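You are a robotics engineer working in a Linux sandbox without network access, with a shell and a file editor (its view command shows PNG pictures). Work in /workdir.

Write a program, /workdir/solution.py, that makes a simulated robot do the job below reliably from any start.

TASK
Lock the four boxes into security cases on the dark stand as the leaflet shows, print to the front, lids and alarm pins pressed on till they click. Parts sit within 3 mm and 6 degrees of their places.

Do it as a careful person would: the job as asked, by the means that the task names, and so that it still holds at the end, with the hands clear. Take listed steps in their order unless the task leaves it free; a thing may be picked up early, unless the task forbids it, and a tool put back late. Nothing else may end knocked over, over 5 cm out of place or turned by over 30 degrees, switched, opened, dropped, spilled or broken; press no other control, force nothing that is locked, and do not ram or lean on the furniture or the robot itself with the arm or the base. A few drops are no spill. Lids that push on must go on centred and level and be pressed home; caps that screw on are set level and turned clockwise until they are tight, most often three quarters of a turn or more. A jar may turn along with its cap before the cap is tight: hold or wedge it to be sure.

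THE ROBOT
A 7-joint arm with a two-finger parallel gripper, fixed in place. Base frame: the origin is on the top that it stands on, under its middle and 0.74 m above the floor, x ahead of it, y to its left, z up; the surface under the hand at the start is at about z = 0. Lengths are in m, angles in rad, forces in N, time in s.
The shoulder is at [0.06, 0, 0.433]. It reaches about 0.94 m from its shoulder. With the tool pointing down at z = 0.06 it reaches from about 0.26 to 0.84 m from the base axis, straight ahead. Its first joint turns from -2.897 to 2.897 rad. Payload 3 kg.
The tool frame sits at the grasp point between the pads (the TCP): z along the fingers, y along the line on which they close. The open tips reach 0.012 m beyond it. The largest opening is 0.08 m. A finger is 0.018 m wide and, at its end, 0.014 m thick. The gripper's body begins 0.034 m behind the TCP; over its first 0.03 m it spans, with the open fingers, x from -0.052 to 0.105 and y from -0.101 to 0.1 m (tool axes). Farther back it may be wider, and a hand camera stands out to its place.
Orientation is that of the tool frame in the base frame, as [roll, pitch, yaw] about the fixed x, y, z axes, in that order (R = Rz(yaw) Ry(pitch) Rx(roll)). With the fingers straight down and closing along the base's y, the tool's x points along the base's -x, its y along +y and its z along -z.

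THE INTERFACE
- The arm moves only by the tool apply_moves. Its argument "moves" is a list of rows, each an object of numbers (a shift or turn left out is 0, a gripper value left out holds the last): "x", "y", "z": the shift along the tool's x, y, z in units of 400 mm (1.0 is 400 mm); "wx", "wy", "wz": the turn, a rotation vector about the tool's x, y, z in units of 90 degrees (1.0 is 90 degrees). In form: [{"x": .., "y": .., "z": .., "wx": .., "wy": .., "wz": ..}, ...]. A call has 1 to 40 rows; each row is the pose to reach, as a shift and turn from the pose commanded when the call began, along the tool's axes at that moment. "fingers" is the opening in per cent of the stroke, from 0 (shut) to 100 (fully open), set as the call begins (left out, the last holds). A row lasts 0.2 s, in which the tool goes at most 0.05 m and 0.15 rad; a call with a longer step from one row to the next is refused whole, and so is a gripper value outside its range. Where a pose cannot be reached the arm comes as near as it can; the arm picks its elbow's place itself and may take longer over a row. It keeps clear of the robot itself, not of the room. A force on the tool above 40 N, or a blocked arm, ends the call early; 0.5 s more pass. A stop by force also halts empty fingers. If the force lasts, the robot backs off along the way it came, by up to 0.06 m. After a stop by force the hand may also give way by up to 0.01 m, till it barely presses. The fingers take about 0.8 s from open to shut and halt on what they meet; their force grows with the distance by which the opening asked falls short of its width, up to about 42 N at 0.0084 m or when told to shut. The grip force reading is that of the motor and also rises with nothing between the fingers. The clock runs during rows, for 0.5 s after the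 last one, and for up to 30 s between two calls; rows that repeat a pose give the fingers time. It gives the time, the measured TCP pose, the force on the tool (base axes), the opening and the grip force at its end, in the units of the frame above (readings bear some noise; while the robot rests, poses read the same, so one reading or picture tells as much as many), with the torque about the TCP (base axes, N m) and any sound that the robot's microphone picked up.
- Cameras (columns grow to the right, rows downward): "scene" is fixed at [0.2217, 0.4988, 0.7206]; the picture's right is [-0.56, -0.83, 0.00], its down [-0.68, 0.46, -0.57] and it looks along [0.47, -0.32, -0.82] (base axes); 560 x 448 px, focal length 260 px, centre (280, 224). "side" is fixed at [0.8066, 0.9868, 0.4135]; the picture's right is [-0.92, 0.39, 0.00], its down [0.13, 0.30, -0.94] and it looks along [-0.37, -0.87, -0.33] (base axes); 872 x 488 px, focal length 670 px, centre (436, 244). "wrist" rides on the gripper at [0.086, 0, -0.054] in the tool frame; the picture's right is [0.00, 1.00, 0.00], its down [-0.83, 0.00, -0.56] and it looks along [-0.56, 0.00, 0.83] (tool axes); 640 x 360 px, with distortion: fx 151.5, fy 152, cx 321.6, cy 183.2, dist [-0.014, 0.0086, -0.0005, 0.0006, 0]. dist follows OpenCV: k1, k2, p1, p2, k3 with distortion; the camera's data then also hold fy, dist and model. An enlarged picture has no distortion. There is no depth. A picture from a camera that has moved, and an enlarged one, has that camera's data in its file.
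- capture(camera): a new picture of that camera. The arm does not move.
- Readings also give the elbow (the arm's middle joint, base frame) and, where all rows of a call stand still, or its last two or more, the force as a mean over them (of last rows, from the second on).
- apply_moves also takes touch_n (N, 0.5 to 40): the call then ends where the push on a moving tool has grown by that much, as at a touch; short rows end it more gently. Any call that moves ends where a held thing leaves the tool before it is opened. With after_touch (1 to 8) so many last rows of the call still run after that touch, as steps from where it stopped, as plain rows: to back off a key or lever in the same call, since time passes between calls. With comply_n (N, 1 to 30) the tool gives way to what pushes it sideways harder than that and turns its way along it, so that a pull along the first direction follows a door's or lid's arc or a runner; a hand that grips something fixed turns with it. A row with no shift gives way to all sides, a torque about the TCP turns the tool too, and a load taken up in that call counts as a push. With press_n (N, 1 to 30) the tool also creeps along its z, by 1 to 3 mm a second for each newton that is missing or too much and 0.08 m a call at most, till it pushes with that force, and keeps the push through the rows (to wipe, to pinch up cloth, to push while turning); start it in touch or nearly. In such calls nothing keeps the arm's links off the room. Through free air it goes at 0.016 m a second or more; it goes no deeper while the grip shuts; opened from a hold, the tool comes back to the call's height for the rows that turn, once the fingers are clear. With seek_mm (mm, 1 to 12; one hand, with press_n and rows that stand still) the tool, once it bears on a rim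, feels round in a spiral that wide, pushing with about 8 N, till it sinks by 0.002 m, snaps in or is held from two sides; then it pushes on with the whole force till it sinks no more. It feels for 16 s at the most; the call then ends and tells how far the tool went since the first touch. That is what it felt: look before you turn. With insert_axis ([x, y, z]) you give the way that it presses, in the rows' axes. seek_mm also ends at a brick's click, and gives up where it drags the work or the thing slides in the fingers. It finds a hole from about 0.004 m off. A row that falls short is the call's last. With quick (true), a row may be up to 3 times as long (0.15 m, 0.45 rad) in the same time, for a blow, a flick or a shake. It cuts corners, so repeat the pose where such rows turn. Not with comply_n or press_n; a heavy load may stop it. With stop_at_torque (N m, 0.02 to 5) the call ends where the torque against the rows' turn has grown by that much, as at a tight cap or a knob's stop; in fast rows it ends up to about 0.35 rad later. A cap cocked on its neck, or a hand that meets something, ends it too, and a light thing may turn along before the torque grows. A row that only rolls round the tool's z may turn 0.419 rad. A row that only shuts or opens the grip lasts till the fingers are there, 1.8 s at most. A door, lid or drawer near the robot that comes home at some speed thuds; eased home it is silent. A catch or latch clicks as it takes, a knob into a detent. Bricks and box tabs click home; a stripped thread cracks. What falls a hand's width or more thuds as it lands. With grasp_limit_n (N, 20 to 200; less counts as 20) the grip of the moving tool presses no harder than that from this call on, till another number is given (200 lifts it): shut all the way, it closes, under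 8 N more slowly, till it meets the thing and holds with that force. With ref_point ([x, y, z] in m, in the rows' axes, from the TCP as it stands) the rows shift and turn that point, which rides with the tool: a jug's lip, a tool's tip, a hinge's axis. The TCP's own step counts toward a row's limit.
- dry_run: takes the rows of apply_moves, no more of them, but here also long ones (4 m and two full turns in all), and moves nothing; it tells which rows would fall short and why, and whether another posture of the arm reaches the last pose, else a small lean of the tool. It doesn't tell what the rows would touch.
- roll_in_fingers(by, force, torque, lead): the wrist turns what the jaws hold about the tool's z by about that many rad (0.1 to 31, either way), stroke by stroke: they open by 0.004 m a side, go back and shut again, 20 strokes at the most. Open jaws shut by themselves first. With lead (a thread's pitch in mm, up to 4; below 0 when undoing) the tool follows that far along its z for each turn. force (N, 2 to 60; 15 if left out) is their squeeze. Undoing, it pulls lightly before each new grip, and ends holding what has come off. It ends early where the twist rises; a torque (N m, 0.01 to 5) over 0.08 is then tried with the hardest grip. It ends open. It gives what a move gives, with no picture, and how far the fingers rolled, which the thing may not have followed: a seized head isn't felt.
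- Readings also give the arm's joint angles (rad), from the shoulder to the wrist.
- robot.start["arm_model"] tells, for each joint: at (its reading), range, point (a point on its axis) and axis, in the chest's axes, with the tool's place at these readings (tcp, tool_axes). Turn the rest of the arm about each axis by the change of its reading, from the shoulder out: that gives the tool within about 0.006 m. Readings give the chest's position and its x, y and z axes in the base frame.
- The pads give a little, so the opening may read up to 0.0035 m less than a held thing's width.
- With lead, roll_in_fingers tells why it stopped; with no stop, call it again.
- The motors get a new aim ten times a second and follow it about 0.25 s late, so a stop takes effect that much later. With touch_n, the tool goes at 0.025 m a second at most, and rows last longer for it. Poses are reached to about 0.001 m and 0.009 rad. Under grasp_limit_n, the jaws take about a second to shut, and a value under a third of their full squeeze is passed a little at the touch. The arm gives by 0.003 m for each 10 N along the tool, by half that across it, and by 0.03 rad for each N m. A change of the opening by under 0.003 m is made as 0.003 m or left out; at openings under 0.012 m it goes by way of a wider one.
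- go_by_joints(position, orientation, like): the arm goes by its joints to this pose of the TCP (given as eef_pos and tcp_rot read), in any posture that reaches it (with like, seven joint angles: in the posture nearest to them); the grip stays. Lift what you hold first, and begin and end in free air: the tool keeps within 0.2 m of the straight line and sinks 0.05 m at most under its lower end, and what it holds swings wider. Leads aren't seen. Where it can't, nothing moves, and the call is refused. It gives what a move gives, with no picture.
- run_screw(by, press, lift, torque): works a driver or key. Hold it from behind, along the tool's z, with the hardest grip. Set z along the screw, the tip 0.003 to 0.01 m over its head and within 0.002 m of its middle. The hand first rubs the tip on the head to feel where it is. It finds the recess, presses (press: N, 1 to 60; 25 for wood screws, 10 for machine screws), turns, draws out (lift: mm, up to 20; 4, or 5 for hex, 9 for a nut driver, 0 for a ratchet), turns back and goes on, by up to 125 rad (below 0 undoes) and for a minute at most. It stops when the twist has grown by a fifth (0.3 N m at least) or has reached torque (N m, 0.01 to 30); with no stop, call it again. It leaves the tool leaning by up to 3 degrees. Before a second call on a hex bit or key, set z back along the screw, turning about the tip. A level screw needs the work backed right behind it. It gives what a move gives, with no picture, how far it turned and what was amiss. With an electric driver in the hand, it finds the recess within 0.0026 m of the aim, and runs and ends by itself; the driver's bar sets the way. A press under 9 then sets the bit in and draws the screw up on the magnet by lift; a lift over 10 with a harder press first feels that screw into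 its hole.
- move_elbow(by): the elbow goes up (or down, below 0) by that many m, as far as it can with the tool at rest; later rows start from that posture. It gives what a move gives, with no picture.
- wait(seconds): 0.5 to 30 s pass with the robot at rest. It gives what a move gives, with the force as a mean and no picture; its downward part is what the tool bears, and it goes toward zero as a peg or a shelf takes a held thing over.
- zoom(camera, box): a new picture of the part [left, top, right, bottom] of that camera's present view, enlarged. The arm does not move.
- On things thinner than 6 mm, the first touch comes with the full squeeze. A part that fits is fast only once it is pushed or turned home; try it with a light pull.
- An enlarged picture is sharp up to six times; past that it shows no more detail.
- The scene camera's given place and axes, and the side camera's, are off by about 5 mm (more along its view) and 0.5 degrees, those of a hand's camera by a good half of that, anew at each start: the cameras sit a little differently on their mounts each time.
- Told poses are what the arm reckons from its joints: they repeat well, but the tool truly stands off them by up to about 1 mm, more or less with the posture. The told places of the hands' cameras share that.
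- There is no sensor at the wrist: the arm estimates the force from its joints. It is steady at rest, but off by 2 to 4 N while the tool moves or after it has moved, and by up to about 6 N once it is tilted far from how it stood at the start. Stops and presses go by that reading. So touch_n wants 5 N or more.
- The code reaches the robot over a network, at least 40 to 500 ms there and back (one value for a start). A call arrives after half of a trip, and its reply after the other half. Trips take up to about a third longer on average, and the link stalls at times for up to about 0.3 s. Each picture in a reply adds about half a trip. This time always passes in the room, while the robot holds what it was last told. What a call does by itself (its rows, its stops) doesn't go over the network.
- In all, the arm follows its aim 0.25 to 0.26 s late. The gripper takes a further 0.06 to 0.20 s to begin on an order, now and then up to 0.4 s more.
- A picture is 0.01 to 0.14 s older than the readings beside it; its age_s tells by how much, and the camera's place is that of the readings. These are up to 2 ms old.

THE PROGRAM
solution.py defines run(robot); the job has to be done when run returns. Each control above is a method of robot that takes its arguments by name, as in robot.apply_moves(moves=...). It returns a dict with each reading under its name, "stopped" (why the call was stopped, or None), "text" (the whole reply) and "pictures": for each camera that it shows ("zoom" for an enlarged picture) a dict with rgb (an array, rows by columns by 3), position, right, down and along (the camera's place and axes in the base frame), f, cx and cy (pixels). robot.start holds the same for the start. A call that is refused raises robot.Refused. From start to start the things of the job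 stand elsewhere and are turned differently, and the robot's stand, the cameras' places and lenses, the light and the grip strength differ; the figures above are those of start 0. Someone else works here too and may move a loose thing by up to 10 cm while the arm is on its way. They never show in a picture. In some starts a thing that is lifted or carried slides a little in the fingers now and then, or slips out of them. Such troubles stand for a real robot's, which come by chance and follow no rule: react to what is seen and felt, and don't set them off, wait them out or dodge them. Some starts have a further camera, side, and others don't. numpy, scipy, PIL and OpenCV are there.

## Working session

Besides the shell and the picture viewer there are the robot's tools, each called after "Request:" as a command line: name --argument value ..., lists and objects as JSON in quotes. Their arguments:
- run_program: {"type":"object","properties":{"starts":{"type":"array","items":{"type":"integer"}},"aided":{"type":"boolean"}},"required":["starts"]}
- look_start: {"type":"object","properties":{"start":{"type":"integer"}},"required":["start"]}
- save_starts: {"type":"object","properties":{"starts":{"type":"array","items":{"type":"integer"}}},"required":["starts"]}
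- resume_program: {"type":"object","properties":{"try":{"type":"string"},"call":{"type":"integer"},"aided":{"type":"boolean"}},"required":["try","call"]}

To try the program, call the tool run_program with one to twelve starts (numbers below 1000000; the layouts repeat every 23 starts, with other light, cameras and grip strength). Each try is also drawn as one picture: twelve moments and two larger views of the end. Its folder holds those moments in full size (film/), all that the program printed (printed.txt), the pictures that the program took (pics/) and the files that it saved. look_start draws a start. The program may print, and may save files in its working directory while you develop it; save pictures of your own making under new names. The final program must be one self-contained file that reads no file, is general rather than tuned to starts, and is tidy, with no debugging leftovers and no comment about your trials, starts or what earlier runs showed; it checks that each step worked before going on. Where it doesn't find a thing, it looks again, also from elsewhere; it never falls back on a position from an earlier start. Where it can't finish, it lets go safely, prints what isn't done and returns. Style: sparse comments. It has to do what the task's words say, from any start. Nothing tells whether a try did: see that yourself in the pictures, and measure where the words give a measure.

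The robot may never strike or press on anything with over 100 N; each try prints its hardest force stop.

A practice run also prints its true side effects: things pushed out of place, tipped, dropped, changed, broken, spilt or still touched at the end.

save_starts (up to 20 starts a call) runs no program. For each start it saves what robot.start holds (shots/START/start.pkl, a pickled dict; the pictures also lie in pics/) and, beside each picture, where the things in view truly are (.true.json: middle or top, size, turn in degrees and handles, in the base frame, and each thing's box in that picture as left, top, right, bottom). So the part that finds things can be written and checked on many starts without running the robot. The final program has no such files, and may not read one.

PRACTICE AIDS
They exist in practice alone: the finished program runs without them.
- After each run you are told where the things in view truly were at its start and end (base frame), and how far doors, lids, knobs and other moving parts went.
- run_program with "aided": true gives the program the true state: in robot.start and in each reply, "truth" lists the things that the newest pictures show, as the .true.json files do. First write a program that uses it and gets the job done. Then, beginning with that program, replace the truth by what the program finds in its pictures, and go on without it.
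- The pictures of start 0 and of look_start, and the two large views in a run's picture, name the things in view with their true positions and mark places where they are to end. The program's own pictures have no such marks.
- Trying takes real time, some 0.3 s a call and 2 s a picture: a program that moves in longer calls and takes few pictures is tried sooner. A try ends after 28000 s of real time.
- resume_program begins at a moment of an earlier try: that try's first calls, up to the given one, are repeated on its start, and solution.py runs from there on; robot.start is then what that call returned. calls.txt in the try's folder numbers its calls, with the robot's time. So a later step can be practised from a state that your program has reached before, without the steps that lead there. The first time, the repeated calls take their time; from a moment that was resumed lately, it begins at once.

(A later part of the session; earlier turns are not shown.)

```bash
cd /workdir; cat src/p4_grips.py src/p7_motion.py; cat dev/lg.sh dev/sum.sh
```

```text
# ---------------------------------------------------------------- choosing a grip

def face_grips(kind, bounds, closing, dips, face):
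    """Tool poses, widths and costs for fingers that reach over one face of a zone."""
    low, high = np.reshape(bounds, (3, 2)).T
    size, across, topmost = high - low, np.cross(closing, face), face[2] > .5
    room = max(np.abs(across) @ size / 2 - PAD_HALF, 0)
    offsets = np.linspace(-room, room, 2 * int(room / (.008 if topmost else .016) + .6) + 1) if room > .004 else [0]
    tilts = np.radians(np.arange(-56, 57, 7) if topmost else np.arange(-54, 55, 9))
    middle, width = (low + high) / 2 + face * size / 2, closing @ size
    for side, tilt, offset, dip in itertools.product((1, -1), tilts, offsets, dips):
        z, y = np.sin(tilt) * across - np.cos(tilt) * face, side * closing
        tcp = middle + offset * across + (TIP * np.cos(tilt) + PAD_HALF * abs(np.sin(tilt)) - dip) * face
        x = np.cross(y, z)
        cost = ((dips[0] - dip) * 60 + max(width - .06, 0) * 40 + .3 * (not topmost)
                + (.15 * (1 - x[0]) if kind is not PIN else 1. * (dips[0] < .01)))
        if kind.hue:
            # How a box or pin leans in the fingers shows only if the camera sees one of its sides.
            eye = place(axes(x, y, z, tcp), CAMERA[:3, 3]) - (low + high) / 2
            cost += 1.5 * (1 - np.clip((np.abs(eye) - size / 2)[:2].max() / np.linalg.norm(eye) / .3, 0, 1)) ** 2
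        yield axes(x, y, z, tcp), width, cost


class Grips:
    """Ways to set the hand on a part: tool poses in the part's frame, with width, opening and cost."""

    def __init__(self, kind, found, play):
        self.kind = kind
        self.T, self.width, self.cost = (np.array(column) for column in zip(*found))
        self.opening = np.minimum(self.width + play, STROKE)

    @staticmethod
    def holding(kind):
        faces = (Z, X, -Z) if kind is PIN else (Z, X, Y, -X, -Y, -Z)
        found = [grip for bounds, closings, dips in kind.zones for k in closings for face in faces
                 if not face[k] and bounds[2 * k + 1] - bounds[2 * k] < STROKE - .006
                 for grip in face_grips(kind, bounds, np.eye(3)[k], dips, face)]
        T, width, _ = (np.array(column) for column in zip(*found))
        own = np.minimum(fingers(width + .002).at(T).gap(kind.hull) + .004, HAND.at(T).gap(kind.hull))
        return Grips(kind, itertools.compress(found, own > .004), .012)

    @staticmethod
    def pressing(kind):
        """Shut fingertips on the middle of the part's top."""
        top, found = 2 * kind.hull.half[0, 2] * Z, []
        for yaw, tilt in itertools.product(np.arange(24) * np.pi / 12, np.radians(np.arange(-42, 43, 7))):
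            T = frame(turn=yaw * Z) @ frame(turn=(np.pi + tilt) * Y)
            T[:3, 3] = top - place(T, np.array([PAD_HALF * np.sign(round(-T[2, 0], 3)), 0, TIP]))
            found.append((T, 0, 0))
        return Grips(kind, found, 0)

    @staticmethod
    def sliding():
        """The fingers in two of the stand's pockets, on the web between them."""
        front, back = ROWS['wide'] + HALVES['wide'][1] + PLAY, ROWS['tall'] - HALVES['tall'][1] - PLAY
        found = [grip for x in COLUMNS for grip in face_grips(STAND, (x, x, front, back, 0, STAND_TOP), Y, (.011,), Z)]
        return Grips(STAND, [grip for grip in found if grip[0][2, 2] < -.95], .01)

    def rate(self, T, rise, room, most, handicap=0, count=3000):
        """For each grip that costs under the most: its cost on the part at T, the tool's pose and the posture."""
        spins = 1 if self.kind is not PIN or not self.width.any() else 18 if most < 1.5 and T[2, 2] > .99 else 40
        tools = (T @ frame(turn=np.outer(np.arange(spins), 2 * np.pi / spins * Z)))[None] @ self.T[:, None]
        tilt = np.arccos(np.clip(-tools[..., 2, 2], -1, 1))
        lever = np.cross(tools[..., :3, 3] - place(T, self.kind.hull.T[0, :3, 3]), tools[..., :3, 1])[..., 2]
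        cost = (tilt ** 2 + (lever / .05) ** 2 + 3 * np.maximum(-tools[..., 2, 0] - .3, 0)) / 2 + squeeze(1.15 - tilt, 0, .15)
        prior, q = (self.cost + handicap)[:, None] + cost, np.zeros(cost.shape + (7,))

        def cheapest(n):
            cost[(cost + prior >= most) | (cost + prior > np.sort(cost + prior, None)[:n][-1])] = np.inf
            return np.isfinite(cost)

        if (tried := cheapest(4 * count)).any():
            cost[tried] += hand_cost(tools[tried], self.opening[tried.nonzero()[0]], room)
        if (tried := cheapest(count)).any():
            extra, run = best_posture(raised(tools[tried][:, None], np.array([0, rise])), room)
            overhung = np.isinf(hand_cost(raised(tools[tried], .025), self.opening[tried.nonzero()[0]], room))
            cost[tried], q[tried] = np.where(overhung, np.inf, cost[tried] + extra), run[:, 0]
        best = np.arange(len(cost)), cost.argmin(1)
        return cost[best], tools[best], q[best]


def hand_cost(T, opening, room):
    """Cost of the hand's nearness to the room, for tool poses T."""
    if len(T) > BATCH:
        return np.concatenate([hand_cost(T[k:k + BATCH], opening[k:k + BATCH], room) for k in range(0, len(T), BATCH)])
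    body = HAND.at(T).gap(room.near(T[..., :3, 3], .19))
    tips = fingers(opening).at(T).gap(room.near(T[..., :3, 3], .08))
    return squeeze(body, .003, .012) + .3 * squeeze(tips, .0008, .0015) + .5 * squeeze(HAND.at(T).gap(PLATE), .016, .025)


# ---------------------------------------------------------------- moving the arm

def between(A, B, fractions):
    fractions = np.asarray(fractions)[:, None]
    T = frame(turn=fractions * turn_of(B @ inv(A))) @ A
    T[:, :3, 3] = A[:3, 3] + fractions * (B - A)[:3, 3]
    return T


def eased(A, B, pace=.035):
    """A straight run of poses that starts and ends gently."""
    distance, angle = apart(A, B)
    t = np.linspace(0, 1, int(1.5 * max(distance / pace, angle / .12)) + 3)[1:]
    return list(between(A, B, t * t * (3 - 2 * t)))


def steady(A, B, pace):
    return list(between(A, B, np.linspace(0, 1, int(apart(A, B)[0] / pace) + 2)[1:]))


class Space:
    """The postures that keep the arm, and the body that it carries, a margin off the room and off the robot."""

    def __init__(self, room, body, margin):
        self.room, self.body, self.margin = room, body, margin

    def clear(self, q0, q1):
        q = np.linspace(q0, q1, int(np.abs(q1 - q0).max() / .04) + 1)
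        T = forward(q)[0]
        to_room, to_self = arm_gaps(q, self.room)
        to_trunk = self.body.distances(place(inv(T), TRUNK[:, :3])) - TRUNK[:, 3:]
        return (min(to_room.min(), to_self.min(), to_trunk.min()) > self.margin / 2 and T[:, 2, 2].max() < .3
                and self.body.at(T).gap(self.room.near(T[:, :3, 3], .22)).min() > self.margin)

    def column(self, T, q, least):
        """The clear postures straight above T, each with its rise and the tool's height."""
        found = []
        for rise in np.r_[np.arange(0, least, .02), least + np.arange(0, .24, .015)]:
            q = track(raised(T, rise), q)
            if q is None or rise and min(arm_gaps(q, self.room)) < .004:
                break
            if rise >= least and self.clear(q, q):
                found.append((rise, T[2, 3] + rise, q))
        return found

    def route(self, starts, goals):
        """How far to rise in one column, and the postures to swing through to the other; none if no way is found."""
        def cost(pair):
            (rise, start, _), (drop, goal, _) = pair
            return max(start, goal) + .3 * (rise + drop) + .02 * (rise > 0)

        if not (starts and goals):
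            return 0, []
        for (rise, _, q0), (_, _, q1) in sorted(itertools.product(starts, goals), key=cost):
            if self.clear(q0, q1):
                return rise, [q1]
        trees = [[[q] for *_, q in column[:7:2]] for column in (starts, goals)]
        middle, chance = (starts[0][2] + goals[0][2]) / 2, np.random.default_rng(0)
        for k, spread in enumerate(np.linspace(.15, 1, 1200)):
            via = (middle + spread * chance.normal(size=7)).clip(LIMITS[:, 0] + .1, LIMITS[:, 1] - .1)
            if not self.clear(via, via):
                continue
            nearest = [min(tree, key=lambda path: np.linalg.norm(path[-1] - via)) for tree in trees]
            joins = [self.clear(path[-1], via) for path in nearest]
            if all(joins):
                way = self.shortened(nearest[0] + [via] + nearest[1][::-1])
                return next(rise for rise, _, q in starts if q is way[0]), way[1:]
            if any(joins) and k > 300:
                side = joins.index(True)
                trees[side].append(nearest[side] + [via])
        return 0, []

    def shortened(self, way):
        skip = next(k for k in range(len(way) - 1, 0, -1) if k == 1 or self.clear(way[0], way[k]))
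        return way[:1] + (self.shortened(way[skip:]) if skip < len(way) - 1 else way[skip:])


class Arm:
    """The robot's moves, in base-frame poses."""

    def __init__(self, robot):
        self.robot, self.clicks, self.least_width = robot, 0, -1
        self.note(robot.start)
        self.aim = self.T

    def note(self, reply, aim=None):
        self.T = frame(reply['eef_pos'], Rotation.from_euler('xyz', reply['tcp_rot']).as_rotvec())
        self.q, self.force = np.array(reply['joint angles']), np.array(reply['wrist_force'])
        self.width, self.stopped = reply['grip_width'], reply['stopped']
        self.aim = self.T if self.stopped else aim
        self.clicks += any(word in line for line in reply['text'].splitlines() if line.startswith('heard') for word in ('click', 'snap'))
        if self.width < self.least_width:
            raise Trouble('the part slipped out of the fingers')

    def follow(self, poses, opening=None, **options):
        """Runs through the poses; false if the arm was stopped."""
        if opening is not None:
            options['fingers'] = float(np.clip(100 * opening / STROKE, 0, 100))
        for k in range(0, len(poses), 40):
            part = poses[k:k + 40]
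            rows = [np.r_[D[:3, 3] / .4, turn_of(D) / (np.pi / 2)].tolist() for D in inv(self.aim) @ part]
            moves = [dict(zip(('x', 'y', 'z', 'wx', 'wy', 'wz'), row)) for row in rows]
            self.note(self.robot.apply_moves(moves=moves, **options), part[-1])
            if self.stopped:
                return False
        return True

    def glide(self, T, opening=None):
        """Goes straight to T through free air."""
        if not self.follow(eased(self.aim, T), opening) or apart(self.T, T)[0] > .004:
            self.aim = self.T
            raise Trouble('the arm fell short of its aim')

    def feel(self, T, pace, force):
        """Goes straight toward T; false if it met that force on the way."""
        return self.follow(steady(self.aim, T, pace), touch_n=force)

    def grip(self, opening):
        self.least_width = -1
        self.follow([self.aim], opening)

    def swing(self, q):
        """Goes to a posture along the straight line between the joint angles, in hops that hardly bow."""
        def flat(q0, q1):
            path = forward(np.linspace(q0, q1, 15))[0][:, :3, 3]
            bow = np.linalg.norm(path - np.linspace(path[0], path[-1], 15), axis=1).max()
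            return bow < .16 and path[:, 2].min() > min(path[0, 2], path[-1, 2]) - .035

        hops = next(h for h in (np.linspace(self.q, q, n) for n in itertools.count(2)) if all(map(flat, h, h[1:])))
        for q in hops[1:]:
            self.hop(q)

    def hop(self, q, splits=3):
        T = forward(q)[0]
        try:
            self.note(self.robot.go_by_joints(position=T[:3, 3].tolist(), like=q.tolist(),
                                              orientation=Rotation.from_matrix(T[:3, :3]).as_euler('xyz').tolist()), T)
        except self.robot.Refused:
            if splits:
                self.hop((self.q + q) / 2, splits - 1)
                self.hop(q, splits - 1)
            else:
                self.follow(list(forward(np.linspace(self.q, q, int(np.abs(q - self.q).sum() / .06) + 2))[0]))
        if self.stopped:
            raise Trouble('the arm was stopped on its way')

    def rise(self, height, way=Z):
        """Goes straight up by that much, or as far as the arm can."""
        q = self.q
        goals = [T for T in frame(np.linspace(0, height * way, 6)[1:]) @ self.aim if q is not None and (q := track(T, q)) is not None]
        if goals and not self.follow(eased(self.aim, goals[-1])):
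            raise Trouble('the arm was stopped on its way up')
        if apart(self.aim, self.T)[0] > .004:
            self.aim = self.T

    def back_away(self, room, body):
        """Turns the joints a little, to take the links away from whatever they are close to."""
        options = self.q + np.random.default_rng(0).uniform(-.2, .2, (200, 7))
        paths = np.linspace(self.q, options.clip(LIMITS[:, 0] + .05, LIMITS[:, 1] - .05), 6, axis=1)
        gaps = np.minimum(*arm_gaps(paths, room))
        for k in np.argsort(-gaps[:, -1]):
            if gaps[k].argmin() == 0 and body.at(forward(paths[k])[0]).gap(room).min() > .01:
                return self.swing(paths[k, -1])

    def travel(self, T, q, least, room, load=Blocks.of()):
        """Goes over everything in the room to a place at least so high above T, where the posture would be q."""
        body = Blocks.join([HAND, fingers(self.width), load])
        for _ in range(2):
            if min(arm_gaps(self.q, room)) < .004:
                self.back_away(room, body)
        for margin in (.018, .018, .009, .009, .004):
            space = Space(room, body, margin)
            rise, stops = space.route(space.column(forward(self.q)[0], self.q, 0), space.column(T, q, least))
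            if rise:
                self.rise(rise + .003)
            if stops and Space(room, body, .6 * margin).clear(self.q, stops[0]):
                for stop in stops:
                    self.swing(stop)
                return
        raise NoWay('no clear way for the arm')
#!/bin/bash
sed -n "$2" /workdir/runs/$1/log.txt | sed "s/'stops so far[^']*',\? \?//; s/'hardest press[^']*',\? \?//; s/; the commanded pose is now the measured one//" | grep -v 'EXTRA None \[\]' | cut -c1-${W:-170}
#!/bin/bash
# sum.sh RUN : events only
for r in "$@"; do echo "=== $r"; grep -n 'PRINT\|HUNT\|EXTRA\|REFUSED\|^pick\|^regrasp\|^push_home\|^search_round\|^review\|^correction' /workdir/runs/$r/log.txt | sed "s/'stops so far[^']*',\? \?//; s/'hardest press[^']*',\? \?//" | grep -v "EXTRA None \['heard: snap',\? \?\]\|EXTRA None \[\]" | sed 's/; commanded pose is now the measured one//; s/ tcp \[.*\] x \[[^]]*\]//' | cut -c1-${W:-150} | head -${N:-70}; done
```

```bash
cd /workdir; cat src/p9_job.py
```

```text
# ---------------------------------------------------------------- the job

HOVER, LIFT, PATIENCE = .04, .07, 12
ORDER = (CASES['wide'], CASES['tall'], BOXES['tall'], BOXES['wide'], LIDS['wide'], LIDS['tall'], PIN)
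NUDGES = ((0, 0), (.0015, 0), (-.0015, 0), (.003, 0), (-.003, 0), (0, .0012), (0, -.0012))


class Step:
    """Where a part is to go: its pose in its seat (or on the table), and how deep it goes in.

    A final step is one that the leaflet shows; the others only set a part down for a while.
    """

    def __init__(self, kind, seat, spot, depth=0, final=False):
        self.kind, self.seat, self.spot, self.depth, self.final = kind, seat, spot, depth, final
        self.press = final and kind in (PIN, *LIDS.values())
        # The fingers do not fit into a case, so a box slides the last of its way.
        self.slide = .0225 if final and kind in BOXES.values() else 0
        self.entry = depth - self.slide

    def home(self):
        return self.seat.T @ self.spot if self.seat else self.spot

    def release(self):
        return raised(self.home(), self.slide)

    def guides(self, part):
        """Whether the part has gone in far enough to fall into place."""
        D = inv(self.home()) @ part.T
        return self.final and np.linalg.norm(D[:2, 3]) < .004 and D[2, 3] < self.depth - .004

    def holds(self, part):
        """Whether the part is in this place, or lacks only the last push."""
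        D = inv(self.home()) @ part.T
        return (np.linalg.norm(D[:2, 3]) < .004 and abs(D[2, 3]) < (self.depth + .002 if self.press else .005 if self.slide else .0035)
                and np.arccos(min(D[2, 2], 1)) < (.14 if self.press else .06) and (self.kind is PIN or abs(yaw_of(D)) < .1))


class Plan:
    """The cheapest grip for taking a part to a step, given the ratings of all grips at both ends."""

    def __init__(self, part, step, grips, take, put):
        total = grips.cost + take[0] + put[0] + .1 * np.fmax(np.abs(take[2] - put[2]).max(1) - 1.5, 0)
        total += sum(np.abs(grips.T - T)[:, :3, :3].max((1, 2)) < .2 for T in part.bad_grips)
        g = total.argmin()
        self.choice = grips.T[g]
        self.part, self.step, self.cost, self.width, self.opening = part, step, total[g], grips.width[g], grips.opening[g]
        self.grip, self.q_take, self.q_put = inv(part.T) @ take[1][g], take[2][g], put[2][g]
        self.tightness = put[0][g] if np.isfinite(self.cost) else -1
        self.spin = inv(step.release()) @ put[1][g] @ inv(self.grip)


class Planner:
    """Decides which part goes where next, and by which grip."""

    def __init__(self, scene):
        self.scene, self.grips = scene, {kind: Grips.holding(kind) for kind in ORDER}

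    def loose(self, kind):
        return [t for t in self.scene.known() if t.kind is kind and not t.fitted and t.troubles < PATIENCE]

    def steps(self, kind):
        """The places for the parts of a kind, as far as the steps before them are done."""
        def fitted(wanted):
            return [t for t in self.scene.things if t.kind is wanted and t.fitted]

        if kind is PIN:
            return [Step(kind, lid, frame((a + HOLE_OUT, 0, CAP)), SHANK, True) for size, (a, _, _) in HALVES.items() for lid in fitted(LIDS[size])]
        size = kind.name.split()[0]
        if kind is CASES[size]:
            return [Step(kind, self.scene.stand, frame((x, ROWS[size], POCKET_FLOOR)), STAND_TOP - POCKET_FLOOR, True) for x in COLUMNS]
        if kind is BOXES[size]:
            return [Step(kind, case, frame(FLOOR * Z), HALVES[size][2] - FLOOR, True) for case in fitted(CASES[size])]
        return [Step(kind, box.seat, frame(HALVES[size][2] * Z), PLUG, True) for box in fitted(BOXES[size])]

    def open_steps(self, kind):
        placed = [t.T for t in self.scene.things if t.kind is kind and t.fitted]
        return [s for s in self.steps(kind) if all(apart(T, s.home())[0] > .03 for T in placed)]

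    def plans(self, parts, steps, most):
        grips, scene = self.grips[steps[0].kind], self.scene
        takes = [grips.rate(p.T, LIFT, scene.room(p), most) for p in parts]
        room = scene.room(*[p for p in parts if p.stray])
        puts = [grips.rate(s.release(), max(s.entry + .025, HOVER), room, most) for s in steps]
        return [[Plan(p, s, grips, take, put) for p, take in zip(parts, takes)] for s, put in zip(steps, puts)]

    def share_out(self, parts, steps):
        """Pairs parts with like steps, and gives the plan for the tightest place, which is best done first."""
        n = min(len(parts), len(steps))
        pairings = [list(zip(rows, columns)) for rows in itertools.combinations(range(len(steps)), n)
                    for columns in itertools.permutations(range(len(parts)), n)]
        for most in (.4, 1.4, np.inf):
            table = self.plans(parts, steps, most)
            best = min(([table[i][j] for i, j in pairs] for pairs in pairings), key=lambda plans: sum(min(p.cost, 100) ** 2 for p in plans))
            if max(p.cost for p in best) < most + .4:
                break
        return max(best, key=lambda p: p.tightness)

    def choose(self, steps):
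        """The next move toward these like steps. Parts that have strayed come first, by way of the table if need be."""
        kind, stand = steps[0].kind, self.scene.stand
        for part in (p for other in ORDER if other is not kind for p in self.loose(other) if p.stray):
            if Blocks.of((-.14, .14, -.085, .085, 0, .2)).at(stand.T).gap(part.kind.hull.at(part.T)) < 0:
                return self.regrasp(part)
        parts = self.loose(kind)
        if stray := next((p for p in parts if p.stray), None):
            plan = self.share_out([stray], steps)
            return plan if plan.cost < 2.5 else self.regrasp(stray, steps, plan)
        if kind is CASES['tall'] and (plan := self.make_way(steps)):
            return plan
        plan = self.share_out(parts, steps)
        return plan if np.isfinite(plan.cost) else self.regrasp(min(parts, key=lambda p: p.troubles), steps)

    def perches(self, part, up):
        """Places to set a part down with that side up: on the table, or a pin in its rack."""
        scene, kind, steps = self.scene, part.kind, []
        if kind is PIN and up[2] > .5:
            tray = scene.trays['box tray']
            steps = [Step(PIN, tray, frame(spot), SHANK) for other, spot in tray.kind.parts if other is PIN]
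            return [s for s in steps if all(apart(t.T, s.home())[0] > .02 for t in scene.known(part))]
        for spot, yaw in itertools.product(scene.free_spots(), np.arange(8) * np.pi / 4):
            T = frame(turn=(yaw + yaw_of(scene.stand.T)) * Z) @ upright(up)
            corners = kind.hull.at(T).corners()
            T[:3, 3] = spot - np.r_[(corners.min(0) + corners.max(0))[:2] / 2, corners[:, 2].min()]
            steps.append(Step(kind, None, T))
        standing = Blocks.join([MOUNT] + [t.kind.hull.at(t.T) for t in scene.known(part)])
        return [s for s in steps if kind.hull.at(s.home()).gap(standing) > .012]

    def regrasp(self, part, steps=(), direct=None):
        """A plan that sets a part down so that it is easier to take to these steps, unless the direct plan is as good."""
        kind, grips, room = part.kind, self.grips[part.kind], self.scene.room(part)
        take = grips.rate(part.T, LIFT, room, np.inf)
        options = [(direct.cost, direct)] if direct else []
        for rank, up in enumerate(kind.rests):
            plans = [Plan(part, s, grips, take, grips.rate(s.home(), s.depth + HOVER, room, np.inf, take[0], 50)) for s in self.perches(part, up)]
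            for plan in sorted((p for p in plans if np.isfinite(p.cost)), key=lambda p: p.cost)[:4]:
                later = Thing(kind, plan.step.home())
                later.stray = True
                onward = min((row[0].cost for row in self.imagine([part], [later], steps, 4)), default=0) if steps else 0
                options.append((.5 + plan.cost + min(onward, 6 + rank) + rank, plan))
            if any(cost < 3 + rank for cost, _ in options):
                break
        cost, plan = min(options, key=lambda o: o[0], default=(np.inf, None))
        if not np.isfinite(cost):
            part.troubles += 3
            raise Trouble(f'no grip on the {kind.name}')
        return plan

    def imagine(self, gone, come, steps, most):
        """The plans for the first thing that would come, were the others there too and some things gone."""
        things = self.scene.things
        self.scene.things = [t for t in things if t not in gone] + come
        table = self.plans(come[:1], steps, most)
        self.scene.things = things
        return table

    def make_way(self, blockers):
        """Sets aside, on the emptied side of the case tray, the wide lids that the tall cases would leave no room to take."""
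        scene, kind = self.scene, LIDS['wide']
        tray, cases = scene.trays['case tray'], [t for t in scene.things if t.kind is blockers[0].kind and not t.fitted]
        steps = [Step(kind, t, frame(HALVES['wide'][2] * Z), PLUG, True) for t in scene.things if t.kind is CASES['wide'] and t.fitted]
        spots = [Step(kind, tray, frame((x, -.035, .016 + PLUG), yaw * Z)) for x in (.1, .04, -.02, -.08) for yaw in (np.pi / 2, -np.pi / 2)]

        def later(lid, T, most):
            come = [Thing(kind, T)] + [Thing(b.kind, b.home()) for b in blockers]
            return max((row[0].cost for row in self.imagine([lid] + cases, come, steps, most)), default=0)

        for lid in self.loose(kind):
            if lid.seat is not tray and later(lid, lid.T, .8) > .8:
                free = [s for s in spots if kind.hull.at(s.home()).gap(scene.room(lid, tray)) > .005]
                for most in (.6, np.inf) if free else ():
                    for plan in sorted((row[0] for row in self.plans([lid], free, most)), key=lambda p: p.cost):
                        if plan.cost < most and later(lid, plan.step.home(), most) < most:
                            return plan
                if lid.stray:
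                    return self.regrasp(lid, steps)
        return None

    def pull_out(self):
        """If a pin's place is too near the robot's trunk for the hand, a plan that slides the empty stand out a little."""
        scene, stand = self.scene, self.scene.stand
        holes = np.array([(x + HALVES[size][0] + HOLE_OUT, y, 0) for size, y in ROWS.items() for x in COLUMNS])

        def lack(T):
            return (.155 - np.linalg.norm((place(T, holes) - SHOULDER)[..., :2], axis=-1).min(-1)).clip(0)

        if lack(stand.T) < .012 or stand.troubles > 2 or len(scene.family(stand)) > 1:
            return None
        x, y, turn = np.reshape(np.meshgrid(*[np.linspace(-1, 1, 11)] * 3), (3, -1, 1))
        goals = stand.T @ frame(.03 * (x * X + y * Y), .15 * turn * Z)
        gaps = STAND.hull.at(goals).gap(Blocks.join([t.kind.hull.at(t.T) for t in scene.known(stand)]))
        cost = 300 * lack(goals) + squeeze(gaps, .005, .015) + np.where(x * x + y * y < 1.3, x * x + y * y + turn * turn, np.inf)[:, 0] / 2
        grips, step = Grips.sliding(), Step(STAND, None, goals[cost.argmin()])
        plan = Plan(stand, step, grips, *[grips.rate(T, HOVER, scene.room(stand), np.inf) for T in (stand.T, step.home())])
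        return plan if np.isfinite(cost.min() + plan.cost) else None

    def way_down(self, plan, held, q):
        """A plan that sets down the part that is in the hand."""
        part, room = plan.part, self.scene.room(plan.part)
        grip = Grips(part.kind, [(inv(held), plan.width, 0)], .012)
        take = np.zeros(1), [part.T @ inv(held)], q[None]
        for up in part.kind.rests:
            plans = [Plan(part, s, grip, take, grip.rate(s.home(), s.depth + HOVER, room, np.inf)) for s in self.perches(part, up)]
            if plans and np.isfinite((best := min(plans, key=lambda p: p.cost)).cost):
                return best
        raise Trouble(f'no place to set the {part.kind.name} down')


class Job:
    def __init__(self, robot):
        self.arm = Arm(robot)
        self.scene = Scene(robot, self.arm)
        self.planner = Planner(self.scene)
        self.plan = self.held = None
        self.doubt, self.snags = False, 0

    def approach(self, part, grip, q, opening):
        """Takes the hand over a part and looks at it once more; gives the tool's pose at the part."""
        arm, scene = self.arm, self.scene
        arm.travel(part.T @ grip, q, HOVER, scene.room())
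        if apart(arm.T, part.T @ grip)[0] > HOVER + .05:
            arm.glide(raised(part.T @ grip, HOVER + .02), opening)
        if arm.width < opening - .003:
            arm.grip(opening)
        if not scene.find(scene.look_at(part), part):
            raise Trouble(f'the {part.kind.name} is not where it was')
        return part.T @ grip

    def grasp(self, plan):
        """Shuts the fingers on a thing; false, with the hand drawn back, if they miss it."""
        arm, part = self.arm, plan.part
        tool = self.approach(part, plan.grip, plan.q_take, plan.opening)
        way = unit(Z - tool[2, 1] * tool[:3, 1])
        arm.glide(frame((.02 + .01 * part.stray) * way) @ tool, plan.opening)
        if abs(arm.width - plan.opening) > .003:
            arm.grip(plan.opening)
        if arm.feel(tool, .005, 9) or apart(arm.T, tool)[0] < .0025:
            arm.grip(0)
            if -.004 < arm.width - plan.width < .003:
                return True
            arm.grip(plan.opening)
        arm.rise(.03, way)
        return False

    def pick(self, plan):
        if not self.grasp(plan):
            self.scene.lose(plan.part)
            raise Trouble(f'the fingers missed the {plan.part.kind.name}')
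        self.held, self.arm.least_width = inv(plan.grip), max(plan.width - .006, plan.width / 3)
        plan.part.seat, self.snags = None, 0

    def slide(self, plan):
        """Draws the stand over the table; where it ends is seen afterwards."""
        arm, stand = self.arm, plan.part
        self.plan, self.doubt = plan, True
        stand.troubles += 1
        if self.grasp(plan):
            if arm.follow(steady(arm.aim, plan.step.home() @ plan.grip, .0015)):
                stand.T = plan.step.home()
            arm.grip(plan.opening)

    def sight_in(self, plan, trust):
        """Sees how the part lies in the fingers and where its seat is; gives the tool's pose that joins them."""
        arm, scene, part, step = self.arm, self.scene, plan.part, plan.step
        part.T = arm.T @ self.held
        view = scene.look(np.concatenate([place(part.T, part.kind.edges), place(step.home(), part.kind.edges)]), .02)
        if not scene.find_held(view, part, trust) and step.final:
            raise Trouble(f'the {part.kind.name} is not seen in the fingers')
        self.held = inv(arm.T) @ part.T
        if step.seat and not scene.align([view], step.seat.root()):
            raise Trouble(f'the {step.seat.kind.name} is not where it was')
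        if step.seat and step.seat.kind.zones:
            scene.find(view, step.seat, SEATED)
        return step.release() @ plan.spin @ inv(self.held)

    def press(self, tool, clicks):
        """Pushes harder and harder, by aiming beyond the tool's pose at home, till one more click is heard."""
        arm = self.arm
        for beyond in (.005, .0075, .0105):
            if arm.clicks > clicks or not arm.follow(steady(arm.aim, raised(tool, -beyond), .003)):
                break
        arm.follow(steady(arm.aim, raised(tool, .001), .005))

    def lower(self, tool, step):
        """Lowers the held part into its seat, short of the last push; false if it catches at the mouth."""
        arm, entry = self.arm, step.entry
        above, inside = raised(tool, entry + .004), raised(tool, entry - .004 if entry else -.002)
        arm.glide(raised(tool, entry + .016))
        load = arm.force[2]
        free = arm.follow(steady(arm.aim, above, .005) + steady(above, inside, .002), touch_n=8)
        free = free and not (step.slide and arm.force[2] > load + 3.5)
        if free and entry > PLUG:
            free = arm.feel(raised(tool, .002 * step.press), .005, 16 if step.press else 10)
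        # A part that is well in is not pulled back, for it could take its seat along.
        return free or not entry or entry - (arm.T - tool)[2, 3] > min(.45 * entry, .015)

    def put(self, plan):
        arm, scene, part, step = self.arm, self.scene, plan.part, plan.step
        entry, tool = step.entry, step.release() @ plan.spin @ inv(self.held)
        arm.travel(tool, plan.q_put, entry + .02, scene.room(part), part.kind.hull.at(self.held))
        if apart(arm.T, tool)[0] > entry + .045:
            arm.glide(raised(tool, entry + .025))
        clicks = arm.clicks
        for along, across in NUDGES:
            tool = self.sight_in(plan, 0 if along or across else .05)
            tool[:3, 3] += along * unit(np.cross(tool[:3, 1], Z)) + across * tool[:3, 1]
            if self.lower(tool, step):
                break
            arm.glide(raised(tool, entry + .02))
        else:
            raise Trouble(f'the {part.kind.name} does not go in')
        if step.press and apart(arm.T, tool)[0] < .006:
            self.press(tool, clicks)
        arm.grip(plan.opening)
        part.T, part.seat, part.stray, self.held = step.home(), step.seat, step.home()[2, 2] < .9, None
        part.fitted = step.press and arm.clicks > clicks
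        arm.rise(HOVER)
        if not (part.fitted or step.press and part.kind is PIN):
            self.check(part, step)

    def check(self, part, step):
        """Looks whether the part that was let go is in its place."""
        scene, view = self.scene, self.scene.look_at(part)
        if not (any(scene.find(view, part, spread) and step.holds(part) for spread in (SNUG, PLACED)) if step.final else scene.find(view, part)):
            scene.lose(part)
            raise Trouble(f'the {part.kind.name} did not end in its place')
        if step.final and not step.press:
            part.T, part.fitted = step.home(), True

    def push_home(self, part, step):
        """Presses a lid or pin that lies in its place with the shut fingertips."""
        arm, pushes = self.arm, Grips.pressing(part.kind)
        part.T = step.home()
        rating = pushes.rate(part.T, HOVER, self.scene.room(part), np.inf)
        self.plan = plan = Plan(part, step, pushes, rating, rating)
        if not np.isfinite(plan.cost):
            raise Trouble(f'no room to press the {part.kind.name}')
        arm.grip(0)
        arm.travel(part.T @ plan.grip, plan.q_take, HOVER, self.scene.room())
        tool, clicks = part.T @ plan.grip, arm.clicks
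        arm.glide(raised(tool, step.depth + .004))
        if arm.feel(raised(tool, .002), .003, 16) or apart(arm.T, tool)[0] < .005:
            self.press(tool, clicks)
        arm.rise(HOVER)
        if arm.clicks == clicks:
            raise Trouble(f'the {part.kind.name} does not click')

    def set_down(self):
        """Frees the hand: at a fit place if that works, else by letting go at the first touch below."""
        self.snags += 1
        if self.snags > 2:
            return self.let_go()
        self.plan = self.planner.way_down(self.plan, self.held, self.arm.q)
        self.put(self.plan)

    def let_go(self):
        arm, part = self.arm, self.plan.part
        arm.feel(raised(arm.aim, -arm.aim[2, 3]), .005, 6)
        arm.grip(self.plan.opening)
        part.T, self.held = arm.T @ self.held, None
        self.scene.lose(part)

    def advance(self):
        """Does the next thing; false when nothing is left that can be done."""
        scene, planner = self.scene, self.planner
        if self.held is not None:
            self.set_down()
        elif lost := next((t for t in scene.things if t.lost and t.troubles < PATIENCE), None):
            if not scene.track_down(lost):
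                lost.troubles += 4
                print(f'the {lost.kind.name} is not found')
        elif self.doubt:
            self.doubt = False
            scene.review(scene.go_aloft())
        elif plan := planner.pull_out():
            self.slide(plan)
        elif steps := next((s for kind in ORDER if planner.loose(kind) and (s := planner.open_steps(kind))), None):
            for part, step in itertools.product(planner.loose(steps[0].kind), steps):
                if step.holds(part):
                    if step.press:
                        self.push_home(part, step)
                    part.T, part.seat, part.fitted, part.stray = step.home(), step.seat, True, False
                    return True
            self.plan = planner.choose(steps)
            self.plan.part.troubles += not self.plan.step.final
            self.pick(self.plan)
            self.put(self.plan)
        else:
            return False
        return True

    def recover(self):
        """Takes stock after a step that did not work."""
        arm, least = self.arm, self.arm.least_width
        arm.least_width, self.doubt = -1, True
        arm.follow([arm.aim])
        slipped = self.held is not None and arm.width <= least
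        if self.plan:
            self.plan.part.troubles += 1
            self.plan.part.bad_grips += [self.plan.choice] * (not slipped)
        if self.held is not None:
            self.plan.part.T, arm.least_width = arm.T @ self.held, -1 if slipped else least
        if slipped:
            part, step, self.held = self.plan.part, self.plan.step, None
            if step.guides(part):
                part.T, part.seat = step.home(), step.seat
            else:
                self.scene.lose(part)

    def work(self):
        self.scene.survey()
        for _ in range(150):
            try:
                if not self.advance():
                    return
            except Trouble as trouble:
                print(trouble)
                self.recover()

    def stand_clear(self):
        """Lets go of anything still held, as low down as it can, and takes the hand up."""
        self.arm.least_width = -1
        if self.held is not None:
            self.let_go()
        self.arm.rise(.1)

    def undone(self):
        counts = {kind.name: (4 if kind is PIN else 2) - sum(t.kind is kind and t.fitted for t in self.scene.things) for kind in ORDER}
        return ', '.join(f'{count} x {name}' for name, count in counts.items() if count)


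def run(robot):
    job = Job(robot)
    for stage in (job.work, job.stand_clear):
        try:
            stage()
        except (Trouble, robot.Refused) as trouble:
            print(trouble)
    print(f'Not in place: {job.undone()}.' if job.undone() else 'All four boxes are locked in their cases.')
```

```bash
cd /workdir; cat src/p8_scene.py
```

```text
# ---------------------------------------------------------------- what is where

# How far a thing may be from where it is thought to be: shifts and turns in its own axes, or the tool's.
STANDING = (.007, .007, .0008, .004, .004, .1)
LYING = (.004, .004, .002, .02, .02, .06)
FIRM = (.0022, .0012, .0022, .004, .004, .004)
SLID = (.009, .0012, .009, .012, .03, .012)
SEATED = (.002, .002, .001, .004, .004, .03)
SNUG = (.002, .002, .0015, .015, .015, .03)
PLACED = (.003, .003, .008, .05, .05, .05)
RESTING = (.007, .007, .0015, .002, .002, .014)
ROUGH = (.012, .012, .004, .01, .01, .08)
LEAFLET_PLACE = np.array([.1, .1, 0])
FAINT, SEEN, SURE = .34, .5, .62


def square(centre, half, height=0):
    return np.array([(centre[0] + x, centre[1] + y, height) for x in (-half, 0, half) for y in (-half, 0, half)])


class Scene:
    """The things on the table and the cameras that see them."""

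    def __init__(self, robot, arm):
        self.robot, self.arm, self.things, self.correction = robot, arm, [], np.eye(4)
        self.furniture = Blocks.join([TABLE, PLATE, CEILING])
        self.mount = inv(arm.T) @ View(robot.start['pictures']['wrist']).T

    def add(self, kind, T, seat=None):
        self.things.append(Thing(kind, T, seat))
        return self.things[-1]

    def shift(self, thing, T):
        change = T @ inv(thing.T)
        for other in self.family(thing):
            other.T = change @ other.T

    def lose(self, part):
        for thing in self.family(part):
            thing.lost, thing.fitted, thing.seat = True, False, None

    def known(self, *without):
        return [t for t in self.things if t not in without and not t.lost]

    def room(self, *without):
        return Blocks.join([self.furniture] + [t.kind.hull.at(t.T) for t in self.known(*without)])

    def hiders(self, view, *without):
        return Blocks.join([view.hand] + [t.kind.solids.at(t.T) for t in self.known(*without)])

    def family(self, root):
        return [t for t in self.things if t.within(root)]

    def group(self, root):
        return Kind.group([(t.kind, inv(root.T) @ t.T) for t in self.family(root)])

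    def corners(self, things):
        return np.concatenate([t.kind.hull.at(t.T).corners() for t in things])

    def fence(self, roots):
        """Puts the wall, with the brackets of its shelf, behind these things and behind the hand."""
        middle = frame(np.mean([t.T[:3, 3] for t in roots], 0), np.angle(sum(np.exp(1j * yaw_of(t.T)) for t in roots)) * Z)
        ahead = np.r_[[t.T[:3, 3] + .22 * middle[:3, 1] for t in roots], HAND.at(self.arm.T).corners()]
        self.wall = middle @ frame((place(inv(middle), ahead)[:, 1].max() + .03) * Y)
        self.furniture = Blocks.join([TABLE, PLATE, CEILING, WALLS.at(self.wall)])

    def bench(self, step):
        """Points all over the part of the table that the job takes up."""
        return place(self.wall, np.array([(x, y, 0) for x in np.arange(-.5, .501, step) for y in np.arange(-.1, -.65, -step)]))

    def free_spots(self):
        """A few bare places on the table, in easy reach."""
        spots, standing = self.bench(.02), Blocks.join([MOUNT] + [t.kind.hull.at(t.T) for t in self.known()])
        space = np.min([standing.distances(spots + z * Z).min(1) for z in (.005, .06, .12, .2)], 0)
        cost = (2 * squeeze(space, .035, .13) + (np.linalg.norm(spots - SHOULDER * X, axis=1) / .15 - 3.1) ** 2
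                + np.linalg.norm(spots - self.stand.T[:3, 3], axis=1))
        chosen = []
        while len(chosen) < 3 and np.isfinite(cost.min()):
            chosen.append(spots[cost.argmin()])
            cost[np.linalg.norm(spots - chosen[-1], axis=1) < .1] = np.inf
        return chosen

    def look(self, points, margin=.012):
        """An enlarged picture of these points from the hand camera."""
        arm, lens = self.arm, self.robot.start['pictures']['wrist']
        size = np.array(lens['rgb'].shape[1::-1])
        local = place(inv(arm.T @ self.mount), points.reshape(-1, 3))
        depth = np.maximum(local[:, 2:], .02)
        uv = (lens['cx'], lens['cy']) + lens['f'] * local[:, :2] / depth
        low, high = (uv - lens['f'] * margin / depth).min(0).clip(0, size), (uv + lens['f'] * margin / depth).max(0).clip(0, size)
        half = np.maximum((high - low) / 2, size / 8)
        centre = ((low + high) / 2).clip(half, size - half)
        reply = self.robot.zoom(camera='wrist', box=np.r_[centre - half, centre + half].tolist())
        return View(reply['pictures']['zoom'], self.correction, Blocks.join([fingers(arm.width), HAND_FRONT]).at(arm.T))

    def look_at(self, thing):
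        return self.look(self.corners([thing]))

    def go_and_see(self, points, room, earlier=(), facing=0 * Z):
        """Takes the hand camera to where it sees these points from near by, and from another side than the earlier views."""
        options, middle, hiders = [], (points.min(0) + points.max(0)) / 2, self.room()
        for yaw, tilt, distance in itertools.product(np.arange(12) * np.pi / 6, np.arange(-.9, .6, .24), (.16, .22, .3, .4, .5, .6)):
            T = frame(turn=yaw * Z) @ frame(turn=(np.pi + tilt) * Y)
            T[:3, 3] = middle - place(T @ self.mount, distance * unit(Z - .2 * Y))
            camera = T @ self.mount
            local, side = place(inv(camera), points), unit(camera[:3, 3] - middle)
            slope = local[:, :2] / np.maximum(local[:, 2:], 1e-3)
            missed = (np.abs(slope[:, 0]) > 1.5) | (slope[:, 1] < -1.1) | (slope[:, 1] > .35) | hiders.hide(camera[:3, 3], points + .003 * Z)
            repeated = sum(6 * max(side @ unit(v.T[:3, 3] - middle) - .8, 0) + .4 * max(1.6 - apart(v.T, camera)[1], 0) for v in earlier)
            options.append((T, 6 * missed.mean() + 2 * distance - side[2] - 2 * abs(side @ facing) + repeated))
        T, cost = map(np.array, zip(*options))
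        extra, q = best_posture(T[:, None], room)
        cost += .5 * extra + squeeze(Blocks.join([HAND, fingers(STROKE)]).at(T).gap(room), .025, .04)
        cost += .08 * np.nan_to_num(np.abs(q[:, 0] - self.arm.q)).max(1)
        for k in cost.argsort()[:min(np.isfinite(cost).sum(), 3)]:
            with contextlib.suppress(NoWay):
                return self.arm.travel(T[k], q[k, 0], 0, room)
        raise NoWay('no place to look from')

    def accept(self, thing, T, score):
        """Takes a fit over if it is good enough; the more it surprises, the better it has to be."""
        corners = thing.kind.hull.corners()
        moved = np.linalg.norm(place(T, corners) - place(thing.T, corners), axis=1).mean()
        if good := score > np.interp(moved, (.0025, .008), (FAINT, SEEN)):
            self.shift(thing, T)
        return good

    def find(self, view, thing, spread=STANDING):
        """Brings a thing's pose up to date if the view shows it about where it was."""
        pivot = thing.T
        if thing.T[2, 2] < .995:
            spread, pivot = LYING, frame(thing.middle())
        elif thing.kind is PIN:
            spread = (*spread[:5], 1e-3)
        hiders = self.hiders(view, thing).near(np.linspace(view.T[:3, 3], thing.T[:3, 3], 6), .16)
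        return self.accept(thing, *locate(view, thing.kind, thing.T, spread, hiders, pivot))

    def find_held(self, view, part, trust):
        """The same for the part in the fingers: it counts as unmoved unless another pose fits better by the trust."""
        kind, tool, expected = part.kind, self.arm.T, part.T
        clues = Clues(view, kind, self.known(part))
        hiders = clues.hiders.near(np.linspace(view.T[:3, 3], expected[:3, 3], 6), .16)
        leans = tool @ frame(turn=np.outer(np.arange(-.25, .26, .05), Y)) @ inv(tool) @ expected
        fits = [locate(view, kind, expected, FIRM, hiders, tool)] + [locate(view, kind, T, SLID, hiders, tool) for T in leans]
        merits = [score - .3 * apart(T, expected)[1] + (2 * clues.contrast(kind, T) if kind.patches else 0) for T, score in fits]
        T, score = fits[np.argmax(merits + trust * np.eye(len(fits))[0])]
        if kind.patches:
            # A box's distance shows poorly, but what slides in the fingers goes down rather than sideways.
            pad = place(inv(expected) @ tool, .004 * Z)
            ray, shift = unit(place(T, pad) - view.T[:3, 3]), place(T, pad) - place(expected, pad)
            T = frame(ray * np.clip(-shift[:2] @ ray[:2] / (ray[:2] @ ray[:2] + .04), -.0045, .002)) @ T
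        return self.accept(part, T, score)

    def align(self, views, root):
        """The same for a thing and all that sits in it, taken as one piece."""
        group, family = self.group(root), self.family(root)
        T, score = max((locate(v, group, root.T, RESTING, self.hiders(v, *family)) for v in views), key=lambda f: f[1])
        if score > SEEN and len(views) > 1:
            sightings = [s for v in views if (s := Sighting(v, group, T, self.hiders(v, *family))).share]
            x = adjust(sightings, lambda x: [T @ frame(x[:3], x[3:])] * len(sightings), np.array(RESTING) / 2, np.zeros(6))
            T = T @ frame(x[:3], x[3:])
        return self.accept(root, T, score)

    def calibrate(self, views):
        """Finds how the hand camera sits on its mount, from the fingers and from views of the level stand."""
        marks, tool, nothing, far = finger_marks(self.arm.width), self.arm.T, Blocks.of(), views[-1]
        near = self.look(place(tool, marks.edges))
        pads = locate(near, marks, tool, (.008, .008, .008, .001, .001, .001), nothing)[0]
        first = inv(near.T) @ tool @ inv(pads) @ near.T
        seen = locate(far, STAND, self.stand.T, (.016, .016, .012, .02, .02, .06), self.hiders(far, self.stand))[0]
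        level = far.T @ first @ inv(far.T) @ seen
        level = frame(level[:3, 3] * (1, 1, 0), yaw_of(level) * Z)
        sightings = [Sighting(near, marks, pads, nothing)] + [Sighting(v, STAND, seen, self.hiders(v, self.stand)) for v in views]
        if not all(s.share for s in sightings):
            return False

        def poses(x):
            undo, stand = inv(frame(x[:3], x[3:6])), level @ frame(x[6:9], x[9:12])
            placed = [tool, *frame(x[12:].reshape(-1, 3)) @ stand]
            return [s.view.T @ undo @ inv(s.view.T) @ T for s, T in zip(sightings, placed)]

        sigma = np.array([.004] * 3 + [.007] * 3 + [.005, .005, .0007, .0007, .0007, .02] + [.0004] * 3 * len(views))
        x = adjust(sightings, poses, sigma, np.r_[first[:3, 3], 0 * sigma[3:]], (9, 7, 5, 3, 2, 1.5, 1.5))
        if min(s.score(T) for s, T in zip(sightings, poses(x))) < SEEN:
            return False
        change = frame(x[:3], x[3:6])
        self.correction, self.stand.T = self.correction @ change, level @ frame(x[6:9], x[9:12])
        for view in views:
            view.T = view.T @ change
        return True

    def seek(self, root, views, centre, radius, swing=np.pi):
        """Searches the views for a thing together with what sits in it; gives how well it was seen."""
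        if root.kind is LEAFLET:
            front = self.trays['lid tray'].T
            centre, radius, yaws = place(front, LEAFLET_PLACE), .13, yaw_of(front) + np.arange(-.3, .31, .06)
        else:
            yaws = yaw_of(root.T) + np.arange(-swing, swing, .087)
        group, best = self.group(root), (root.T, 0)
        for view in views:
            for T in search(view, group, centre * (1, 1, 0), radius, yaws):
                T, score = locate(view, group, T, ROUGH, view.hand)
                best = max(best, (T, score * min(2 * Sighting(view, group, T, view.hand).share, 1) ** .5), key=lambda b: b[1])
        if best[1] > SEEN:
            self.shift(root, frame(best[0][:3, 3] * (1, 1, 0), yaw_of(best[0]) * Z))
        return best[1]

    def survey(self):
        """Finds the stand, the trays with their parts and the leaflet, and calibrates the hand camera."""
        arm, layer = self.arm, TABLE.at(frame(.27 * Z))
        self.stand, self.leaflet, self.trays = self.add(STAND, np.eye(4)), self.add(LEAFLET, np.eye(4)), {}
        for kind in TRAYS:
            self.trays[kind.name] = tray = self.add(kind, np.eye(4))
            for part, spot in kind.parts:
                self.add(part, frame(spot), tray)
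        arm.rise(max(.32 - arm.T[2, 3], .001))
        missing = roots = [self.stand, *self.trays.values()]
        views = [View(p) for p in self.robot.start['pictures'].values()]
        spots = np.array([(x, y, 0) for x in np.arange(-.3, .9, .05) for y in np.arange(-.9, .91, .05)])
        spots = spots[(np.linalg.norm(spots, axis=1) < .9) & (MOUNT.distances(spots).min(1) > .08)]
        centre, radius = .15 * X, .84
        while missing := [t for t in missing if self.seek(t, views, centre, radius) < SURE]:
            if found := [t for t in roots if t not in missing]:
                self.fence(found)
            spots = spots[[all(np.linalg.norm(spot - t.T[:3, 3]) > .17 for t in found) for spot in spots]]
            if not len(spots):
                raise Trouble('not found: ' + ', '.join(t.kind.name for t in missing))
            centre, radius = spots[np.linalg.norm(spots - (found[0].T if found else arm.T)[:3, 3], axis=1).argmin()], .4
            spots, views = spots[np.linalg.norm(spots - centre, axis=1) > .17], []
            with contextlib.suppress(NoWay):
                self.go_and_see(square(centre, .22), Blocks.join([self.furniture, layer]))
                views = [self.look(square(centre, .22), .1)]
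        self.fence(roots)
        aloft = Blocks.join([self.furniture, layer])
        tried, good, self.leaflet.T = [], [], self.trays['lid tray'].T @ frame(LEAFLET_PLACE)
        while len(good) < 2 and len(tried) < 5:
            self.go_and_see(self.corners(self.known(self.leaflet) if good else [self.stand]), aloft, tried)
            tried.append(self.look(self.corners([self.stand]), .05))
            if self.seek(self.stand, tried[-1:], self.stand.T[:3, 3], .12) > SEEN and self.calibrate(good + tried[-1:]):
                good.append(tried[-1])
        if not good:
            raise Trouble('the stand is not seen well')
        self.review(aloft, tried[-1:])

    def review(self, room, views=()):
        """Looks at everything again, from other sides if need be; parts that are not in their places count as lost."""
        views, todo = list(views), self.known()
        for attempt in range(3):
            if attempt or not views:
                self.go_and_see(self.corners([t for t in todo if t.kind is not LEAFLET] or todo), room, views)
            for root in [t for t in self.known() if t.seat is None and any(u.within(t) for u in todo)]:
                family = self.family(root)
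                view = self.look(self.corners(family), .1 if root.kind is LEAFLET else .03)
                if root in todo and not root.kind.zones:
                    if self.seek(root, [view], root.T[:3, 3], .03, .2) < SURE:
                        wide = self.look(self.corners(family), .13)
                        if self.seek(root, [wide], root.T[:3, 3], .13, .8) < SEEN:
                            continue
                        view = self.look(self.corners(family), .03)
                    todo.remove(root)
                todo = [t for t in todo if not (t in family and (t.fitted or self.find(view, t)))]
            views.append(view)
            if not todo:
                break
        for thing in todo:
            if thing.kind.zones and not thing.fitted:
                self.lose(thing)

    def height(self, centre, reach):
        corners = self.corners(self.known(self.leaflet))
        return corners[np.linalg.norm((corners - centre)[:, :2], axis=1) < reach, 2].max(initial=0)

    def go_aloft(self):
        """Lifts the hand; gives the room with a layer over the table for things whose places are in doubt."""
        arm, hand = self.arm, Blocks.join([HAND, fingers(self.arm.width)])
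        layer = max(self.height(0, 2) + .025, .135)
        arm.rise(max(layer + .03 - hand.at(arm.T).corners()[:, 2].min(), .002))
        return Blocks.join([self.room(), TABLE.at(frame(min(layer, hand.at(arm.T).corners()[:, 2].min() - .02) * Z))])

    def track_down(self, part):
        """Searches for a lost part round the place where it last was, and then farther out."""
        last, found = part.middle() * (1, 1, 0), []
        around = sorted(self.bench(.25), key=lambda c: np.linalg.norm(c - last))
        for centre in [last] + [c for c in around if MOUNT.distances(c).min() > .075][:8]:
            with contextlib.suppress(NoWay):
                found += self.search_round(part, centre, self.go_aloft())
            if any(score > .55 for _, score in found):
                break
        T, score = max(found, key=lambda f: f[1], default=(None, 0))
        if score < .4:
            return False
        part.T, part.lost, part.stray = T, False, True
        return True

    def search_round(self, part, centre, room, radius=.19):
        """Poses, with their scores, in which a lost part seems to lie: low down first, then on top of things."""
        kind, views, found = part.kind, [], []
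        for _ in range(3):
            self.go_and_see(square(centre, .11, .02), room, views)
            views.append(self.look(square(centre, .14, .02), .04))
        for root in [self.stand, *self.trays.values()]:
            if np.linalg.norm(root.T[:3, 3] - centre) < radius + .13:
                self.align(views, root)
        clues, top = [Clues(v, kind, self.known()) for v in views], self.height(centre, radius)
        solids = Blocks.join([TABLE, MOUNT] + [t.kind.solids.at(t.T) for t in self.known()])
        for ceiling in (.045, top + .008)[:1 + int(top > .04)]:
            T, score = hunt(clues, kind, solids, centre, radius, ceiling, [])
            if score > .4:
                found.append(self.confirm(kind, T, room, solids))
                if found[-1][1] > .55:
                    break
        return found

    def confirm(self, kind, T, room, solids):
        """Looks at a likely pose from close by; at a box from more sides, till its print is plain."""
        views, plain = [], True
        while len(views) < 2 or not plain and len(views) < 5:
            points = kind.hull.at(T).corners()
            self.go_and_see(points, room, views, T[:3, 1] * bool(kind.patches and views))
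            views.append(self.look(points, .03))
            if len(views) > 1:
                clues = [Clues(v, kind, self.known()) for v in views]
                T, score = hunt(clues, kind, solids, points.mean(0), .05, max(points[:, 2].min(), 0) + .015, [T])
                if kind.patches and score > .4:
                    T, plain = right_way_up(clues, kind, T)
        return T, score
```

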